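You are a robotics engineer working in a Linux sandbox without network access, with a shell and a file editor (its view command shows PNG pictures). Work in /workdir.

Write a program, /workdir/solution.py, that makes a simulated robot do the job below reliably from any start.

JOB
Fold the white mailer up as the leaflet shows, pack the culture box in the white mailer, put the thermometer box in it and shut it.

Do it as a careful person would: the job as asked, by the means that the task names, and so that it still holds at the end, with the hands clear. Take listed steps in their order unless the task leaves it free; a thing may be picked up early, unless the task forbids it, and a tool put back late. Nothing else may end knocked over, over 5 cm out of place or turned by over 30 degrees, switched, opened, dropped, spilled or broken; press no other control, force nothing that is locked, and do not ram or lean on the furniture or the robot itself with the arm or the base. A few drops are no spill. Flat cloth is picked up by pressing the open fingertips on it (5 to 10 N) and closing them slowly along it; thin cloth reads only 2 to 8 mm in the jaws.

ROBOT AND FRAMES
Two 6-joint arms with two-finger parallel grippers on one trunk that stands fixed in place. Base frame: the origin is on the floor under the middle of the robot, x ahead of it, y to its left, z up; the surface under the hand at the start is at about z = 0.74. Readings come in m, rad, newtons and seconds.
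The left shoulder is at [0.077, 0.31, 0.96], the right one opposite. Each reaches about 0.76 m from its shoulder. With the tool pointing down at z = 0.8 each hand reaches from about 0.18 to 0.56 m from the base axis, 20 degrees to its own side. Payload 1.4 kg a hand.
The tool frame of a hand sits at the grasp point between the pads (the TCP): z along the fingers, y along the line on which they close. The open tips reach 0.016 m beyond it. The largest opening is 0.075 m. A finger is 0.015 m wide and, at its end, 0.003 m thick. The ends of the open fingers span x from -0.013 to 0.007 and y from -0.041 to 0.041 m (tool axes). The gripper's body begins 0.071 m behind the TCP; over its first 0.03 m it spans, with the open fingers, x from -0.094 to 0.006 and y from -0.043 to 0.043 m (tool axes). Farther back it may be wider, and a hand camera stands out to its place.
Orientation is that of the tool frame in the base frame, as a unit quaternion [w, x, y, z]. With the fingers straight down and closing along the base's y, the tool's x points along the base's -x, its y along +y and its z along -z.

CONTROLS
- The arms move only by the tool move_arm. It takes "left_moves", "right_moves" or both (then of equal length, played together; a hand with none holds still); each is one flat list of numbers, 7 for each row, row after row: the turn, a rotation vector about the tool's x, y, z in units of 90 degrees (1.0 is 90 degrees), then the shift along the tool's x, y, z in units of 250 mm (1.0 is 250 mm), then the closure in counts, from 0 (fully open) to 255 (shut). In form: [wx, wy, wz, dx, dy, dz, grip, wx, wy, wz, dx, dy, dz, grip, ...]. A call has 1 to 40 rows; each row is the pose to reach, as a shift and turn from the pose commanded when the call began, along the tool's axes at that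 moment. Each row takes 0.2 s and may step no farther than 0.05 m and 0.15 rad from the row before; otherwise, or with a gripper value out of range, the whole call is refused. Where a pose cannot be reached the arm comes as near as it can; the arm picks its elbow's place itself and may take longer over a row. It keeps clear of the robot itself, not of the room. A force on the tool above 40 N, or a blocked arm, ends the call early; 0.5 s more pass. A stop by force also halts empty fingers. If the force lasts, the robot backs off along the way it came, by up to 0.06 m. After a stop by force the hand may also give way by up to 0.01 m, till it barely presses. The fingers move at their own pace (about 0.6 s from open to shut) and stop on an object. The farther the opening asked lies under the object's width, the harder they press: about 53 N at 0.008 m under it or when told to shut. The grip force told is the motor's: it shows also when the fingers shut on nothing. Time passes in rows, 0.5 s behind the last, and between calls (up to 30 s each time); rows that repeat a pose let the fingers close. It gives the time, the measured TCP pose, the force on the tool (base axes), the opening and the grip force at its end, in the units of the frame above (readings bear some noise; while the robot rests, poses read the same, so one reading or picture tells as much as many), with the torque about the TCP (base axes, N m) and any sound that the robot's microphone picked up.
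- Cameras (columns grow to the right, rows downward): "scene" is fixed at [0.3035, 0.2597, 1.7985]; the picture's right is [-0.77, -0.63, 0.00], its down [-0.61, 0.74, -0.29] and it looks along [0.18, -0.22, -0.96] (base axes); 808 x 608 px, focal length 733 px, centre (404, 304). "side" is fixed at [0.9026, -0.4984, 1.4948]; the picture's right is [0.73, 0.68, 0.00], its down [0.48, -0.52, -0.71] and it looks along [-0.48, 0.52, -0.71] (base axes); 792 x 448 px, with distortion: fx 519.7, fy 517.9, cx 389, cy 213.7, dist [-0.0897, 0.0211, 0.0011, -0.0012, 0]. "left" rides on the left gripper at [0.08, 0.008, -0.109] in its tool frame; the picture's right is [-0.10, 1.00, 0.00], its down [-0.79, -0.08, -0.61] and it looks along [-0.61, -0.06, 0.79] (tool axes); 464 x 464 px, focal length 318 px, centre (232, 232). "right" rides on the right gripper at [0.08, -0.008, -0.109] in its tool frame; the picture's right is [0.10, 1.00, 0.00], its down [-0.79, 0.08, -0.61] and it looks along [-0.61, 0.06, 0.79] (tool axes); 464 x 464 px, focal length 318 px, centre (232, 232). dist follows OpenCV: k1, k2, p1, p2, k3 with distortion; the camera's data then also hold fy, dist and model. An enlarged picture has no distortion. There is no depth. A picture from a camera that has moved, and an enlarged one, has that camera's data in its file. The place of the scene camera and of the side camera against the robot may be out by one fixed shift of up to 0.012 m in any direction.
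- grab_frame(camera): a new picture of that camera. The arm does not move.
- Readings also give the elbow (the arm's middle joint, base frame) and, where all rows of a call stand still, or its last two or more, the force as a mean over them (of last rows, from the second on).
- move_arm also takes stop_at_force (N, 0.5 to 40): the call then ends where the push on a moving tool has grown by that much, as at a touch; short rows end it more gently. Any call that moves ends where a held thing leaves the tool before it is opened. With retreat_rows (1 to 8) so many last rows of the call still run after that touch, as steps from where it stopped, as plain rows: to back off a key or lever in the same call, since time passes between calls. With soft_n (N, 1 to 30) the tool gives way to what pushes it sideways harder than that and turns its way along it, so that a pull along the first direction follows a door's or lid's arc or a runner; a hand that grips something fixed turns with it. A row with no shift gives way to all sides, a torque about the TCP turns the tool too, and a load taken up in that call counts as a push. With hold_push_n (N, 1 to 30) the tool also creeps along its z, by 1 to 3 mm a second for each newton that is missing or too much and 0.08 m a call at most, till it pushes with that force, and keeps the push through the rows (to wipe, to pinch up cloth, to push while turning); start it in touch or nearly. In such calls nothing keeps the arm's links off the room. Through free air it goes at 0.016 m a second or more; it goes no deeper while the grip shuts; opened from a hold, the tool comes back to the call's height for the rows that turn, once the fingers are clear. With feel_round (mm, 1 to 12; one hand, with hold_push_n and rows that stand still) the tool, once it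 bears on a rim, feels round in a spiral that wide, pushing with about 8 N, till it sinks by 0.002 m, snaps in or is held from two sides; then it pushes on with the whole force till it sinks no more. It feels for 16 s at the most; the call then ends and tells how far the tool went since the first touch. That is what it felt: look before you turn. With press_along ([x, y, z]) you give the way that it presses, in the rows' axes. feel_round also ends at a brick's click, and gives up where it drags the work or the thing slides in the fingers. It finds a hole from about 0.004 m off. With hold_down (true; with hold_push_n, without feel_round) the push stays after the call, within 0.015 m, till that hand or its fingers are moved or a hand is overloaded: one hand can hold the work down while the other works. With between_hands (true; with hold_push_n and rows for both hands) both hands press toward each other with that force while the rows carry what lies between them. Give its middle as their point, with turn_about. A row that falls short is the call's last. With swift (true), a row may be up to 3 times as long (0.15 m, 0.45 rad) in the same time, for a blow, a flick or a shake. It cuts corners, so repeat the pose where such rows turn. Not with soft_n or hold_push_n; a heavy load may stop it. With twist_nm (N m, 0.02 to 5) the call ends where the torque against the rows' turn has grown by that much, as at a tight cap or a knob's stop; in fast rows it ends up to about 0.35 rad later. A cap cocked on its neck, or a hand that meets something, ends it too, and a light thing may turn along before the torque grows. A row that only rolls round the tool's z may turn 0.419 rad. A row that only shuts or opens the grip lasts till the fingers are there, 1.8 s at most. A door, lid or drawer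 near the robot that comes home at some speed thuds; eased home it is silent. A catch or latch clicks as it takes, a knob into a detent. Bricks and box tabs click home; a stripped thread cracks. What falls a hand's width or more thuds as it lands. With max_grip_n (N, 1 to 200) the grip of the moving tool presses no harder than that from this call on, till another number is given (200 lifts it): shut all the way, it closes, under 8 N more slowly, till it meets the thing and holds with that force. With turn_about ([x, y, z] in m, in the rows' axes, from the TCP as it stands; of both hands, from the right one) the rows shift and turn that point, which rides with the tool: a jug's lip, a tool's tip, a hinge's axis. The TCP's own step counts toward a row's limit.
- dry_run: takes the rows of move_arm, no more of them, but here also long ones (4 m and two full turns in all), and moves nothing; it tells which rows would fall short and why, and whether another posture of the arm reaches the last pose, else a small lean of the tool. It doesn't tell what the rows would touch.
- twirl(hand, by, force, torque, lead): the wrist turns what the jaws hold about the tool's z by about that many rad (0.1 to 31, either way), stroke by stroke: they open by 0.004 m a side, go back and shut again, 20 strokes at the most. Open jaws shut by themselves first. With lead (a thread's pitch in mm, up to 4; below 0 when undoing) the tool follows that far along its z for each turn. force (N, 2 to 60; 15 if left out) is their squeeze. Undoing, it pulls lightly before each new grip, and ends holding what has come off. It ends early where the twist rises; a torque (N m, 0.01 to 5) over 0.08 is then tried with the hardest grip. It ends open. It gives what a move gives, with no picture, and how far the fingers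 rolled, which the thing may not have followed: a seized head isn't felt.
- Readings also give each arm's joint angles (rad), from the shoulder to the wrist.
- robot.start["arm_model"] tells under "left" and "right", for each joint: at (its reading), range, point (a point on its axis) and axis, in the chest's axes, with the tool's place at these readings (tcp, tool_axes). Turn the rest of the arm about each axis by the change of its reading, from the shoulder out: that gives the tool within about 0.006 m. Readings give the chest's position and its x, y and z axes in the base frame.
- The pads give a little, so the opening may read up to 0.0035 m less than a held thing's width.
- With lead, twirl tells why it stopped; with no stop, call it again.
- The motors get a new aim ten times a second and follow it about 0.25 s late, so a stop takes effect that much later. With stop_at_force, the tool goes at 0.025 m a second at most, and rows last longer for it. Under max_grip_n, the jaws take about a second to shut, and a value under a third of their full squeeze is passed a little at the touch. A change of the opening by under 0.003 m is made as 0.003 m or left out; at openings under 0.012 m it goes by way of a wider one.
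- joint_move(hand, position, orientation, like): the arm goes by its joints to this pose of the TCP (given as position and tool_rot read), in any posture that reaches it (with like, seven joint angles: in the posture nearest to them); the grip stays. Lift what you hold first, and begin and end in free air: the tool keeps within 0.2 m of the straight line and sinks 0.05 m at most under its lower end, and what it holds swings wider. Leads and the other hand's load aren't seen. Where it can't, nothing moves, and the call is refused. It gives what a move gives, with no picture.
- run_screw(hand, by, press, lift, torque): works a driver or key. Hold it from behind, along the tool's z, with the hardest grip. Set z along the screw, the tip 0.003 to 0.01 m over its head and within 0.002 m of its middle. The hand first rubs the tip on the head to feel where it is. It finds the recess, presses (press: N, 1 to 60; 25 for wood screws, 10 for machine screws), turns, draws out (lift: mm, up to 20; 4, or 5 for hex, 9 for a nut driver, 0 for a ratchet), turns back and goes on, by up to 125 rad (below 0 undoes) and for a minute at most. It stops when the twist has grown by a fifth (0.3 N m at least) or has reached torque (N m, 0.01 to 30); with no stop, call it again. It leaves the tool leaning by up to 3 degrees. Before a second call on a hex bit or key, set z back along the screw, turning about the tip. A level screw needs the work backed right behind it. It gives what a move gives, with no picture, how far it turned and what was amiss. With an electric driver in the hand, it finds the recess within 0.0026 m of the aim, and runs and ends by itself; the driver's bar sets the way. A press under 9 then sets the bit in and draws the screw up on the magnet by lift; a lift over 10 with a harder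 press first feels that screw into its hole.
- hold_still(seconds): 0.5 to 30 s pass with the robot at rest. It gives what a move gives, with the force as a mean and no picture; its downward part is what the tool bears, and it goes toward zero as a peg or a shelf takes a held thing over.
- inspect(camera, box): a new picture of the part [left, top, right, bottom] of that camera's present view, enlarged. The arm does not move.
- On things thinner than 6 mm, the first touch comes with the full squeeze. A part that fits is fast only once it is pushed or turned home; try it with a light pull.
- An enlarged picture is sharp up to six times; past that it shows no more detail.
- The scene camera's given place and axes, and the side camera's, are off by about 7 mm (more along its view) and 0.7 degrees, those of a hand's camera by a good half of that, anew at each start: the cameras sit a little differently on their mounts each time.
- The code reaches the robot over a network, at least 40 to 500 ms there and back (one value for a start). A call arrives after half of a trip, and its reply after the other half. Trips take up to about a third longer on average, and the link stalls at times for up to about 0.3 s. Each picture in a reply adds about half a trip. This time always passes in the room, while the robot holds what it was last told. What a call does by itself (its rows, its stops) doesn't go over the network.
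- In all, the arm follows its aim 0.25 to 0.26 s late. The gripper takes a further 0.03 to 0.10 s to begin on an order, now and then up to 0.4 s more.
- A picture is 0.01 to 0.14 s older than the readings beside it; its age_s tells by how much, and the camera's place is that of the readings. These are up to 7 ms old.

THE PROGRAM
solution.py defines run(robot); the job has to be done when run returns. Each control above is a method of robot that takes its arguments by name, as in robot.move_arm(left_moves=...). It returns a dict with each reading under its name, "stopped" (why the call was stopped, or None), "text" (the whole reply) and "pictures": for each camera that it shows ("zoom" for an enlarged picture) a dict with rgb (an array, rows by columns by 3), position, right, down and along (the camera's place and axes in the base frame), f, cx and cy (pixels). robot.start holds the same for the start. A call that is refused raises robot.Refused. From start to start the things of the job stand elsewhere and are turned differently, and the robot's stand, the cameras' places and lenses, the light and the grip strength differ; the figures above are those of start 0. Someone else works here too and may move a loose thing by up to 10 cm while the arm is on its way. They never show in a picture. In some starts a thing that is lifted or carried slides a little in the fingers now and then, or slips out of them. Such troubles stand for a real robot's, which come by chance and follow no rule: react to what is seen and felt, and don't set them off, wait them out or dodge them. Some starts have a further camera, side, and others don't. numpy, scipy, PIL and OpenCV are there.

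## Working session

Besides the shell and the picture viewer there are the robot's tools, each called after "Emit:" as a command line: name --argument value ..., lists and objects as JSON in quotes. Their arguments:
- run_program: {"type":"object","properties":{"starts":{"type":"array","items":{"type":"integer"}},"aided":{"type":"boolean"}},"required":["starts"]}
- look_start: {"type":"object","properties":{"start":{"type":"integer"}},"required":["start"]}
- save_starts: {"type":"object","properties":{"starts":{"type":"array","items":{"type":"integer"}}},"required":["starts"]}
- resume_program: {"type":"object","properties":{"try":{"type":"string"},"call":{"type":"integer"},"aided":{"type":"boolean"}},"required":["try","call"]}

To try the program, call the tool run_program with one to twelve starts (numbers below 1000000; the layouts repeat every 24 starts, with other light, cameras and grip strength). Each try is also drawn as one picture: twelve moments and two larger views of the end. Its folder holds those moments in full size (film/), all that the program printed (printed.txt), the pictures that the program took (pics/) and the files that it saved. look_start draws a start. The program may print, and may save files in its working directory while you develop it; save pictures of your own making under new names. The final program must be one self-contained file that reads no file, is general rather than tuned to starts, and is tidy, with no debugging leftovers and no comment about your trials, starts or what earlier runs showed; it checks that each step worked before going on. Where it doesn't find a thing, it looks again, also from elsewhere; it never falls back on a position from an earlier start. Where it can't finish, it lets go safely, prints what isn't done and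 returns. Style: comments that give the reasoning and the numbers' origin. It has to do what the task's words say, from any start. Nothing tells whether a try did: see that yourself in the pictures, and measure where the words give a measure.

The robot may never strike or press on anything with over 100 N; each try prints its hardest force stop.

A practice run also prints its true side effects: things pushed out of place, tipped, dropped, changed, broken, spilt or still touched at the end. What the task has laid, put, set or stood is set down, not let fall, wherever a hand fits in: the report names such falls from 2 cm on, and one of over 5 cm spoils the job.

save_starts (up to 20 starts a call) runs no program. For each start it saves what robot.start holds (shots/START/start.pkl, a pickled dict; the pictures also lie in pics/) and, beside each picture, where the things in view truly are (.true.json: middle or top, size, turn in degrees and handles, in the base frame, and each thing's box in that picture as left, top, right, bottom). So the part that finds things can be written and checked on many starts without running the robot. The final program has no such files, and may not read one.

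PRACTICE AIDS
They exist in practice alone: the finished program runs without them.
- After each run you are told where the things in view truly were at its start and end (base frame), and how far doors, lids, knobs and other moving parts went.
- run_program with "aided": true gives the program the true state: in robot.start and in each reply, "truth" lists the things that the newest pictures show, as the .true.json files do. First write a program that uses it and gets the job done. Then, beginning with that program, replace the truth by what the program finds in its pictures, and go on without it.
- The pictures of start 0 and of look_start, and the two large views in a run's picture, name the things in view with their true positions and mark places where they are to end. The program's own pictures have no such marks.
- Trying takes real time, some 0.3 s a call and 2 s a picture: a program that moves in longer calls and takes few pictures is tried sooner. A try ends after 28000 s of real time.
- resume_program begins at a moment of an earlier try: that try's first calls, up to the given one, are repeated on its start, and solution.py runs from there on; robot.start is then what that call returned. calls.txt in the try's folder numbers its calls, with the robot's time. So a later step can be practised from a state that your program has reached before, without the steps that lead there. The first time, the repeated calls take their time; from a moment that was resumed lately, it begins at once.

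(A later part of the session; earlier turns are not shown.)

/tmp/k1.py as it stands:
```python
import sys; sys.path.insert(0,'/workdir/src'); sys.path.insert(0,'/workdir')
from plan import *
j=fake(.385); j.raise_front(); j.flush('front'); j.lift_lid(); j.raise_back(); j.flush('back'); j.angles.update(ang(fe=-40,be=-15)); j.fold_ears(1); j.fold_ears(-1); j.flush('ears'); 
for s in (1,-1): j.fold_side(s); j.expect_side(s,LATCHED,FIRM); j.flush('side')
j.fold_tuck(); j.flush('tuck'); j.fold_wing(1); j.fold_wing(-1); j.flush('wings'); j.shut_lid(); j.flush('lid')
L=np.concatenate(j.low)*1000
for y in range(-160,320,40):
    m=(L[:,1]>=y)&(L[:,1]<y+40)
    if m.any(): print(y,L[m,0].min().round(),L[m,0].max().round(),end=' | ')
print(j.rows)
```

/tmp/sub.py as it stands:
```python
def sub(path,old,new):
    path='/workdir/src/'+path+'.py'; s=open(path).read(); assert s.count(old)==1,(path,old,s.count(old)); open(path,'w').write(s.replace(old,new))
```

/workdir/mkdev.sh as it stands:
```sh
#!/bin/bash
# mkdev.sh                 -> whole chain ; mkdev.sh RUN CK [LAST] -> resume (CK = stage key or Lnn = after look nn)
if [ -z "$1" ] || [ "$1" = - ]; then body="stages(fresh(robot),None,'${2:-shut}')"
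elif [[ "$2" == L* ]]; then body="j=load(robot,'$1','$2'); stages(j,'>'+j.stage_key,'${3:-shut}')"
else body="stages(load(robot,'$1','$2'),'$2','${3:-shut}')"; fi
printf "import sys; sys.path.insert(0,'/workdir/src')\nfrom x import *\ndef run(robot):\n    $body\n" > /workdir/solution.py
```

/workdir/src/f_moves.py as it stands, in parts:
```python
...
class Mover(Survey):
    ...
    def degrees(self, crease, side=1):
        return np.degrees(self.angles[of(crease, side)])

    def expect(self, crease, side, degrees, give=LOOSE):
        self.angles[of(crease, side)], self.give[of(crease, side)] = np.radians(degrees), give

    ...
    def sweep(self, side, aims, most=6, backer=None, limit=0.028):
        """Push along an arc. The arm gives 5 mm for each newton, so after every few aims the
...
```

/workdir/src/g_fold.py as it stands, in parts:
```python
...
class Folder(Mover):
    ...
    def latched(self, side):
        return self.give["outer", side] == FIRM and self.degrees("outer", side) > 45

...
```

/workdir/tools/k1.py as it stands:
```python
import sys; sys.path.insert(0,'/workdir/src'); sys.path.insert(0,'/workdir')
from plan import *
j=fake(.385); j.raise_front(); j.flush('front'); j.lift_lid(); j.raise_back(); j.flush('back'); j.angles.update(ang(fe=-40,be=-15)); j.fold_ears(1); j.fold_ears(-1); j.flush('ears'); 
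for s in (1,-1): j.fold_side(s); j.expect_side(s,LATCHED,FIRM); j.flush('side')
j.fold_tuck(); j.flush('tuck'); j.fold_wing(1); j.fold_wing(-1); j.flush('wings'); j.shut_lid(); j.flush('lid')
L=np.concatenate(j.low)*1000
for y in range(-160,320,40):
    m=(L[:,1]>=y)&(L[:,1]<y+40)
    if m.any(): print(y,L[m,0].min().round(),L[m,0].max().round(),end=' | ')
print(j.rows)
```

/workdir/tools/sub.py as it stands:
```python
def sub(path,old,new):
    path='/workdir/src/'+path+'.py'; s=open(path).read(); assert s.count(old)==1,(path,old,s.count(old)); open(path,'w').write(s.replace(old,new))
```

```bash
cd /workdir && python - <<'E'
import sys; sys.path.insert(0,'/tmp')
from sub import sub
sub('h_lid','''        self.sweep(1, aims, 4, "left", 0.018)
''','''        self.expect("tuck", 1, max(rest, 12))
        self.sweep(1, aims, 4, "left", 0.018)
''')
sub('g_fold','''    def latched(self, side):
        return self.give["outer", side] == FIRM and self.degrees("outer", side) > 45
''','''    def latched(self, side):
        return self.felt_home("outer", side)
''')
sub('f_moves','''    def panels(self):''','''    def felt_home(self, crease, side=1):
        """Whether a crease is known by touch or sound to be folded."""
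        return self.give[of(crease, side)] == FIRM and self.degrees(crease, side) > 45

    def panels(self):''')
sub('l_job','''lambda: self.degrees("tuck") > 50, self.fold_tuck''','''lambda: self.felt_home("tuck"), self.fold_tuck''')
E
python /tmp/k1.py 2>&1 | cut -c1-300 | grep -- "tuck\|!!\|Error"; ./mkdev.sh 092 therm shut
```

```text
-- tuck l:wing-=-6(f+2 fold_tuck13 ); l:lid=4(f+1 fold_tuck38 )
-- tuck in r:tuck=1(f-1 shut_lid101 )
```

Emit:
resume_program --try "092_start216" --call 549 --aided true

```text
start 216: the program ran to its end; ended at 1296 s after 155 calls; force stops 0; side effects: none; picture: runs/093_start216/film.png
truly, at the start (base frame, m): white mailer middle [0.52, -0.04, 0.741], turned 46.0 degrees; culture box middle [0.578, 0.299, 0.749], turned -119.0 degrees; white mailer inside top [0.517, -0.038, 0.743], turned 46.0 degrees; thermometer box middle [0.334, -0.321, 0.749], turned -74.0 degrees; white mailer left inner wall middle [0.379, -0.188, 0.741], turned to 0.0 degrees (shut 90.0, open 0.0); white mailer left back ear middle [0.366, -0.069, 0.741], turned to 0.0 degrees (shut 90.0, open 0.0); white mailer left wall top middle [0.402, -0.163, 0.741], turned to 0.0 degrees (shut 90.0, open 0.0); white mailer left outer wall middle [0.426, -0.138, 0.741], turned to 0.0 degrees (shut 90.0, open 0.0); white mailer left lid wing middle [0.306, 0.005, 0.741], turned to 0.0 degrees (shut 90.0, open 0.0); white mailer left front ear middle [0.498, -0.196, 0.741], turned to -0.0 degrees (shut 90.0, open 0.0); white mailer back wall middle [0.453, 0.024, 0.741], turned to -0.0 degrees (shut 90.0, open 0.0); white mailer lid middle [0.387, 0.087, 0.741], turned to -0.0 degrees (shut 90.0, open 0.0); white mailer front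 wall middle [0.587, -0.105, 0.741], turned to 0.0 degrees (shut 90.0, open 0.0); white mailer tuck flap middle [0.323, 0.148, 0.741], turned to -0.0 degrees (shut 90.0, open 0.0); white mailer right lid wing middle [0.466, 0.171, 0.741], turned to 0.0 degrees (shut 90.0, open 0.0); white mailer right back ear middle [0.542, 0.115, 0.741], turned to 0.0 degrees (shut 90.0, open 0.0)
truly, at the end (base frame, m): white mailer middle [0.375, -0.022, 0.741], turned -91.0 degrees; culture box middle [0.398, 0.018, 0.752], turned 88.0 degrees; white mailer inside top [0.379, -0.022, 0.743], turned -91.0 degrees; thermometer box middle [0.351, -0.027, 0.752], turned 89.0 degrees
truly, parts that move: white mailer left inner wall turns from 90 (shut) to 0 (open) degrees: 0 at the start, 0 to 109.9 on the way, 98.5 at the end; white mailer left back ear turns from 90 (shut) to 0 (open) degrees: 0 at the start, -45.4 to 167.4 on the way, 89.6 at the end; white mailer left wall top turns from 90 (shut) to 0 (open) degrees: 0 at the start, -0.3 to 98.2 on the way, 80.7 at the end; white mailer left outer wall turns from 90 (shut) to 0 (open) degrees: 0 at the start, -0.1 to 90.5 on the way, 89.6 at the end; white mailer left lid wing turns from 90 (shut) to 0 (open) degrees: 0 at the start, -1.3 to 172 on the way, 93.2 at the end; white mailer left front ear turns from 90 (shut) to 0 (open) degrees: -0 at the start, -76.4 to 163.9 on the way, 89.5 at the end; white mailer back wall turns from 90 (shut) to 0 (open) degrees: -0 at the start, -0 to 152.3 on the way, 91.1 at the end; white mailer lid turns from 90 (shut) to 0 (open) degrees: -0 at the start, -1.4 to 91.1 on the way, 91.1 at the end
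tuck 127 at 13 r [ -7.6  57.1 176.1] miss [ 0.4 27.3  8.7] F [-0.5  2.9  8.8] w 0.0 36.2
While folding the tuck: the finger has slipped on the tuck
look 1 c585 | 0.47 moved 3,-10,-0.7 lid=4 tuck=15
tuck 118 at 38 r [ -7.4  29.2 166.2] miss [ 0.6  3.7 -0.2] F [ 0.4 -0.7  6.1] w 0.0 36.1
look 2 c611 | 0.81 moved 5,0,-1.4 wR=0
look 3 c641 | 0.83 moved 1,0,0.4 back=90 lid=-1 wR=92
look 4 c673 | 0.82 moved 1,-0,-0.5 wL=93
checkpoint flaps call 673 t 1237.8
pressed r [  0.7 -39.9  63.6] miss [ 5.7  1.7 -0.6] F [ 2.5 -1.4 16.6] w 74.7 0.1
look 5 c703 | 0.86 moved 1,0,-0.0 lid=90 tuck=94
checkpoint shut call 704 t 1296.2
```

```bash
cd /workdir && sed -n 1,64p runs/093_start216/trace.txt | sed 's/fold_tuck/ft/; s/w[0-9]*\/[0-9]*//g' | cut -c1-150
```

```text
550 ft11 l[-165,54,125] m[-2,-2,-2] p[0,0,0] F[1,-3,2]  | 
551 ft12 l[-78,56,101] m[-1,-0,-0] p[0,0,0] F[-0,0,1]  | Y=-12
552 ft13 l[-78,63,101] m[-1,1,0] p[0,0,0] F[1,-3,0]  | wL=2 X=383
553 ft24 r[134,94,232] m[2,1,0] p[0,0,0] F[0,-4,-1]  | 
554 ft25 r[-8,93,220] m[-0,0,-2] p[0,0,0] F[2,-4,-2]  | 
555 ft27 r[-8,87,223] m[0,-1,-2] p[0,-0,0] F[-1,5,2]  l[-78,62,101] m[-1,2,0] p[0,0,0] F[0,-2,2]  | 
556 ft27 r[-9,71,228] m[-1,-5,-1] p[0,-2,0] F[-2,4,2]  l[-78,62,101] m[-1,2,-0] p[-0,1,0] F[0,-4,1]  | 
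557 ft27 r[-8,58,224] m[-0,-8,-5] p[0,-4,-0] F[-2,6,1]  l[-78,63,101] m[-1,3,0] p[-0,3,0] F[0,-5,1]  | tuck=7
558 ft27 r[-8,50,224] m[-0,-8,-4] p[0,-5,-1] F[-1,6,3]  l[-78,65,101] m[-1,5,-0] p[-0,4,0] F[0,-6,-1]  | lid=2 tuck=12 X=385 yaw=-91
559 ft27 r[-9,47,223] m[-1,-3,-0] p[0,-4,-2] F[-1,7,3]  l[-78,65,102] m[-1,5,1] p[-0,3,0] F[0,-5,-0]  | tuck=14
560 ft27 r[-9,45,223] m[-1,4,5] p[0,-3,-3] F[-1,6,5]  l[-78,65,102] m[-1,5,1] p[-0,3,0] F[0,-5,-1]  | tuck=16
561 ft27 r[-9,44,222] m[-1,4,4] p[0,-4,-3] F[-1,6,5]  l[-78,65,102] m[-1,5,1] p[-0,3,0] F[0,-5,-1]  | 
562 ft27 r[-9,44,222] m[-1,4,4] p[0,-4,-4] F[-0,5,6]  l[-78,65,101] m[-1,5,-0] p[-0,3,0] F[1,-6,-1]  | 
563 ft27 r[-9,44,215] m[-1,11,5] p[0,-3,-5] F[-1,6,7]  l[-78,65,102] m[-1,5,1] p[-0,2,0] F[-1,-5,-1]  | tuck=20 Y=-10
564 ft27 r[-8,44,214] m[-0,11,4] p[0,-4,-5] F[-0,6,6]  l[-78,65,101] m[-1,5,-0] p[-0,3,0] F[-0,-7,-1]  | 
565 ft27 r[-8,43,214] m[0,10,4] p[0,-5,-5] F[-1,7,6]  l[-78,65,101] m[-1,5,-0] p[-0,4,0] F[1,-5,-2]  | 
566 ft27 r[-7,42,210] m[1,14,9] p[0,-4,-6] F[-1,7,6]  l[-78,65,101] m[-1,5,0] p[-0,3,0] F[0,-7,-0]  | tuck=23 X=387
567 ft27 r[-8,41,207] m[-0,14,7] p[0,-5,-7] F[-1,9,8]  l[-78,66,101] m[-1,6,0] p[-0,4,0] F[-0,-7,-2]  | 
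568 ft27 r[-8,41,206] m[-0,14,6] p[0,-6,-7] F[1,7,6]  l[-78,66,101] m[-1,6,0] p[-0,4,0] F[1,-6,-1]  | 
569 ft27 r[-8,45,198] m[0,20,8] p[0,-4,-8] F[-2,8,10]  l[-78,66,101] m[-1,6,0] p[-0,3,0] F[-0,-7,-2]  | tuck=26
570 ft27 r[-8,52,185] m[0,26,5] p[0,-2,-8] F[1,5,10]  l[-78,65,101] m[-1,5,-0] p[-0,2,0] F[-0,-6,-1]  | tuck=29
571 ft27 r[-8,54,180] m[0,26,9] p[1,-1,-6] F[-1,3,10]  l[-78,65,100] m[-1,4,-1] p[-0,1,0] F[-0,-5,-1]  | tuck=31
572 ft27 r[-8,57,176] m[0,27,9] p[1,-1,-6] F[-1,4,9]  l[-78,64,101] m[-1,4,-0] p[-1,1,0] F[-0,-4,-0]  | 
573 ft27 r[-8,57,176] m[0,27,9] p[1,-1,-5] F[-0,3,9]  l[-78,64,101] m[-1,4,-0] p[-1,1,0] F[-1,-5,0]  | 
574 withdraw19 l[-79,64,100] m[-1,-0,-1] p[0,0,0] F[0,-4,2]  | lid=10 tuck=23 wL=-0
575 leave184 l[-147,70,122] m[-2,5,0] p[0,0,0] F[1,-3,1]  | 
576 leave185 l[-241,-43,172] m[-1,2,2] p[0,0,0] F[-0,2,0]  | 
577 withdraw19 r[-1,43,156] m[5,-2,-15] p[0,0,0] F[-0,-1,0]  | lid=8 tuck=16 X=358 yaw=-99
578 withdraw26 r[241,-42,169] m[1,3,-1] p[0,0,0] F[-1,0,1]  | 
586 ft11 l[-164,55,125] m[-1,-1,-3] p[0,0,0] F[0,-3,0]  | lid=2
587 ft12 l[-77,56,99] m[0,0,-2] p[0,0,0] F[-0,0,0]  | 
588 ft13 l[-77,61,98] m[0,-1,-3] p[0,0,0] F[1,-3,-0]  | lid=-1 X=374 Y=-21 yaw=-89
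589 ft24 r[132,75,234] m[-0,-1,-4] p[0,0,0] F[1,-2,-2]  | iL=99
590 ft25 r[-8,77,225] m[-0,1,-3] p[0,0,0] F[1,-3,-1]  | 
591 ft27 r[-9,70,227] m[-1,-1,-2] p[0,-0,0] F[-2,4,3]  l[-78,63,99] m[-1,1,-2] p[0,0,0] F[1,-3,0]  | 
592 ft27 r[-7,55,225] m[1,-4,-5] p[0,-2,-0] F[-2,3,1]  l[-78,64,99] m[-1,1,-2] p[-0,1,0] F[1,-3,0]  | 
593 ft27 r[-8,44,222] m[0,-5,-3] p[0,-5,-1] F[-2,6,2]  l[-78,66,99] m[-1,4,-2] p[-0,4,0] F[0,-4,-0]  | lid=2 tuck=23 wL=2 X=376 Y=-18 yaw=-91
594 ft27 r[-8,37,220] m[0,-2,-1] p[0,-5,-3] F[-1,7,5]  l[-78,68,100] m[-1,6,-1] p[-0,4,0] F[0,-5,-1]  | tuck=30
595 ft27 r[-8,35,218] m[-0,4,5] p[0,-4,-4] F[-0,5,6]  l[-78,67,100] m[-1,5,-1] p[-0,3,0] F[0,-4,-1]  | lid=3 tuck=34
596 ft27 r[-8,33,216] m[-0,2,3] p[0,-4,-5] F[0,5,7]  l[-78,67,99] m[-1,5,-2] p[-0,3,0] F[0,-6,-1]  | tuck=37
597 ft27 r[-9,25,205] m[-1,1,0] p[-0,-3,-6] F[-0,5,6]  l[-78,68,100] m[-1,5,-1] p[0,2,0] F[-1,-4,-1]  | tuck=59
598 ft27 r[-9,22,191] m[-1,1,-3] p[0,-1,-6] F[-1,3,5]  l[-78,67,100] m[-1,5,-1] p[-0,1,0] F[-1,-3,-1]  | tuck=83
599 ft27 r[-9,23,181] m[-1,3,-3] p[0,-0,-5] F[-0,1,6]  l[-78,66,99] m[-1,4,-2] p[-0,0,0] F[-1,-4,-0]  | tuck=100
600 ft27 r[-8,27,175] m[0,5,0] p[1,-0,-4] F[-2,-1,7]  l[-78,66,99] m[-1,4,-2] p[-1,0,0] F[-1,-3,-0]  | tuck=112
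601 ft27 r[-8,29,169] m[-0,4,2] p[1,0,-4] F[-0,-1,7]  l[-78,65,98] m[-1,3,-3] p[-1,-0,0] F[1,-1,0]  | tuck=125
602 ft27 r[-7,29,166] m[1,4,-0] p[1,-0,-4] F[0,-1,6]  l[-78,66,99] m[-1,4,-2] p[-1,0,0] F[1,-3,0]  | tuck=126
603 ft34 r[-9,36,219] m[-1,1,2] p[0,0,0] F[1,-3,-0]  l[-78,65,99] m[-1,3,-2] p[0,0,0] F[0,-3,1]  | lid=1 tuck=68
604 leave184 r[1,35,232] m[-1,2,-3] p[0,0,0] F[1,-1,-1]  | 
605 leave185 r[240,-43,169] m[0,2,-1] p[0,0,0] F[-1,0,0]  | 
606 ft38 l[-77,58,99] m[-0,1,-2] p[0,0,0] F[-1,3,-2]  | 
607 leave184 l[-166,63,128] m[-3,7,0] p[0,0,0] F[1,-3,1]  | 
608 leave185 l[-240,-43,171] m[-0,2,1] p[0,0,0] F[1,3,-0]  | 
612 hold_front25 l[-110,-65,102] m[-1,-1,2] p[0,0,0] F[-1,2,-0]  | 
613 hold_front26 l[-60,-65,45] m[-2,-1,-1] p[0,0,0] F[-2,-1,1]  | 
614 hold_front27 l[-59,-61,45] m[-1,1,-1] p[0,0,0] F[-1,-3,1]  | Y=-20
615 hold_front31 l[-63,-64,39] m[-5,-3,-7] p[0,0,-20] F[-3,-4,25]  | 
616 fold_wing50 r[174,80,120] m[1,-2,-2] p[0,0,0] F[-2,-3,-1]  | 
617 fold_wing51 r[126,82,104] m[1,1,-0] p[0,0,0] F[1,3,-2]  | 
618 fold_wing52 r[127,76,103] m[-0,-1,-1] p[0,-0,-0] F[0,3,-2]  | 
619 fold_wing52 r[127,64,102] m[-2,-4,-2] p[0,-1,0] F[1,4,-0]  | wR=7
620 fold_wing52 r[128,56,103] m[-1,-2,-1] p[0,-2,0] F[1,4,-2]  | wR=12
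621 fold_wing52 r[126,50,105] m[0,1,1] p[-0,-2,1] F[2,4,-1]  | wR=18
622 fold_wing52 r[121,41,103] m[1,0,-1] p[-1,-2,0] F[4,5,-1]  | wR=31
623 fold_wing52 r[112,33,103] m[-1,-2,-0] p[-3,-2,0] F[4,4,-2]  | lid=4 wR=55
```

```bash
cd /workdir && cat src/h_lid.py
```

```text
from g_fold import *


class Closer(Folder):
    """Steps 6 and 7 of the leaflet."""

    def fold_tuck(self):
        """The left hand clamps lid and back wall at their crease; the right one bends the tuck."""
        posture = (73, 0, -90)
        around = self.at(-1, (77, 56, 101), posture, 44)
        self.travel(-1, self.backed(around, 90))
        self.arrive("left", around, step=0.016)
        self.go("left", self.at(-1, (77, 61.5, 101), posture), rest=3)
        need(0.0005 < self.arms["left"].opening < 0.012 or self.fake, "the left hand has missed the lid")
        self.base = self.base @ pose(None, (self.tip_at("left")[1] - FRONT_Y) * EY)
        self.expect("lid", 1, 0)
        rest = self.degrees("tuck")
        # The crease takes about 0.27 N m, which is 6.3 N at the fingertip's 43 mm.
        start, place, posture = (-8, 289, -6), (-8, 287, -3), (31, 13, -94)
        keys = [(rest - 22, start, posture, 0, 0), (rest, start, posture, 0, 1.5)] + onward(
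            [(16, (-8, 289, -4), posture, 0, 5.5), (32, place, posture, 0, 6.5), (90, place, posture, 0, 6),
             (122, (-8, 285, -3), posture, 0, 5.5)], rest)
        aims = self.arc(1, "tuck", ["tuck"], keys)
        self.travel(1, aims[0].shifted(self.base[:3, :3] @ (0.14, 0, 0.01)))
        self.go("right", aims[0], step=0.02, rest=0)
        self.expect("tuck", 1, max(rest, 12))
        self.sweep(1, aims, 4, "left", 0.018)
        # The cameras see the tuck edge-on or white on white, so the fingertip has to tell how far it went.
        _, y, z = self.tip_at("right") - apply(panel_poses(np.eye(4), self.angles)["lid"], PANELS["tuck"][1])
        folded = np.degrees(np.arctan2(-y, z))
        self.rep("right", "tuck %.0f at %.0f" % (folded, 1000 * np.hypot(y, z)))
        need(folded > 100 and 0.026 < np.hypot(y, z) < 0.058, "the finger has slipped on the tuck")
        keys = [keys[-1], (90, place, posture, 0, 1.5), (55, (-8, 286, -10), posture, 0, 0)]
        self.follow(0, right=through(self.arms["right"].goal, self.arc(1, "tuck", ["tuck"], keys), 0.016),
                    left=[self.arms["left"].goal.pushing(0)])
        self.expect("tuck", 1, SET * folded, FIRM)
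        self.leave(1, 20)
        self.go("left", around, rest=1)
        self.leave(-1, 90)

    def fold_wing(self, side):
        """One finger pushes a wing in; then the hand pinches it flat against the lid."""
        hand, posture = HAND_AT[side], (70, 0, -90)
        self.hold_front(-side)
        rest = self.degrees("wing", side)
        keys = [(rest - 22, (130, 164, -3), posture, 75, 0), (rest, (129, 164, -3), posture, 75, 1.5)] + onward(
            [(60, (127, 164, -2), posture, 75, 3.5), (100, (126, 164, -1), posture, 60, 4),
             (125, (123, 164, 0), posture, 34, 2), (150, (120, 164, 0), posture, 21, 0)], rest)
        aims = self.arc(side, "wing", ["wing"], keys, 1)
        self.travel(side, self.backed(aims[0], 50))
        self.go(hand, aims[0])
        self.sweep(side, aims, 2)
        self.go(hand, self.at(side, (66, 58, 104), posture), rest=3)
        keys = [(172, (120, 164, 0), posture, 9, 0), (125, (123, 164, 0), posture, 40, 0),
                (95, (126, 164, -2), posture, 56, 0), (70, (126, 164, -12), posture, 62, 0)]
        self.go(hand, *self.arc(side, "wing", ["wing"], keys, 1), step=0.016, rest=0)
        self.expect("wing", side, 90)
        self.leave(side, 40)
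        self.leave_front(-side)

    def over_corner(self, lid, along, tuck=None, down=0, bend=0, push=0, lift=0, tilt=0, gap=75):
        """The right hand's rear fingertip on the lid, along mm from its hinge, and the front one
        on the tuck, down mm from its crease; without tuck, the fingers are open. push and bend
        are the two tips' forces, square to the board."""
        angles = {**self.angles, "lid": np.radians(lid), **({"tuck": np.radians(tuck)} if tuck else {})}
        poses = panel_poses(np.eye(4), angles)
        rear = 1000 * apply(poses["lid"], np.array([-5, 124.5 + along, -lift]) / 1000)
        span = turn(EX, np.radians(tilt)) @ (-1.044 * gap * EY)
        if tuck:
            span = 1000 * apply(poses["tuck"], np.array([-5, 244.1 + down, 0]) / 1000) - rear
        posture = turn(EX, np.arctan2(-span[2], -span[1])) @ attitude(1, 27, 0, -90)
        force = push * poses["lid"][:3, 2] + bend * poses["tuck"][:3, 2]
        aim = self.at(1, rear, posture, np.linalg.norm(span) / 1.044, -1, force)
        aim.angles, aim.axes = angles, self.base[:3, :3] @ poses["lid"][:3, :3]
        return aim

    def seen_through(self, shape, lid):
        """The share of a lid that stood ajar at these degrees where the hands' cameras see the table instead."""
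        pts = np.stack(np.meshgrid(np.linspace(-0.085, 0.085, 35), np.linspace(0.15, 0.24, 19), [0]), -1).reshape(-1, 3)
        pts = apply(panel_poses(self.base, {**self.angles, "lid": np.radians(lid)})["lid"], pts)
        wood = []
        for hand, pic in zip(HANDS, shape.pics[1:]):
            uv = pic.project(pts)
            telling = pic.usable(uv) & np.isinf(board_depth(pic, self.panels(), uv))
            wood += list(wooden(pic, self.white[hand], uv[None])[0, telling])
        return np.sum(wood) / max(len(wood), 20)

    def shut_lid(self):
        """The tuck clears the front wall only when bent past square, so the right hand pinches
        it round the lid's edge till it is inside. The left hand holds the mailer down."""
        brace = self.at(-1, (101, -3, 67), (29, 0, 35))
        self.travel(-1, self.backed(brace, 50))
        self.arrive("left", self.backed(brace, 8))
        self.go("left", brace, brace.pushing(self.base[:3, :3] @ (3.5, 0, -24)), step=0.008)
        # Pushed by the lid, the back wall comes forward as far as its ears let it.
        self.expect("back", 1, 91)
        lid, tuck = min(self.degrees("lid"), 40), self.degrees("tuck")
        start = self.over_corner(lid, 96, lift=10, tilt=min(0, 20 - lid) * 0.7)
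        self.travel(1, self.backed(start, 70))
        self.go("right", start)
        self.sweep(1, [self.over_corner(a, 96, push=min(2.2, 0.12 * (a - lid)), tilt=min(0, 20 - a) * 0.7)
                       for a in np.linspace(lid, 40, int((40 - lid) / 8) + 1)], 1.5)
        self.arms["right"].grip_limit = 14
        self.sweep(1, [self.over_corner(*key) for key in [
            (40, 94, tuck - 12, 38, 0, 1.5), (40, 92, tuck, 38, 0.5, 1), (40, 90, max(tuck, 82), 38, 2, 0.2),
            (41, 88, max(tuck, 95), 38, 3.2, 0.4), (42, 86, 106, 38, 4.2, 1), (46, 86, 114, 37, 5, 1.8),
            (53, 86, 114, 37, 5, 2.2), (59, 86, 114, 36, 5, 2.4), (64, 86, 113, 35, 5, 2.4), (69, 87, 110, 33, 4.8, 2.4),
            (73, 88, 107, 31, 4.4, 2.6)]], 3)
        self.peek("tuck in")
        self.arms["right"].grip_limit = 200
        self.expect("tuck", 1, 96)
        # The front finger has to rise as it opens, to pass over the front wall.
        self.sweep(1, [self.over_corner(74, 89, push=3, tilt=28, gap=41)] + [
            self.over_corner(a, along, push=push) for a, along, push in [(75, 92, 3), (80, 97, 3.5), (85, 100, 4), (90, 102, 5)]], 4)
        self.go("right", self.over_corner(90, 102, push=10))
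        self.rep("right", "pressed")
        self.go("right", self.over_corner(90, 102), self.over_corner(90, 102, lift=25), step=0.006)
        self.expect("lid", 1, 90)
        self.expect("tuck", 1, 90)
        self.leave(1, 40)
        self.leave(-1, 40)
```

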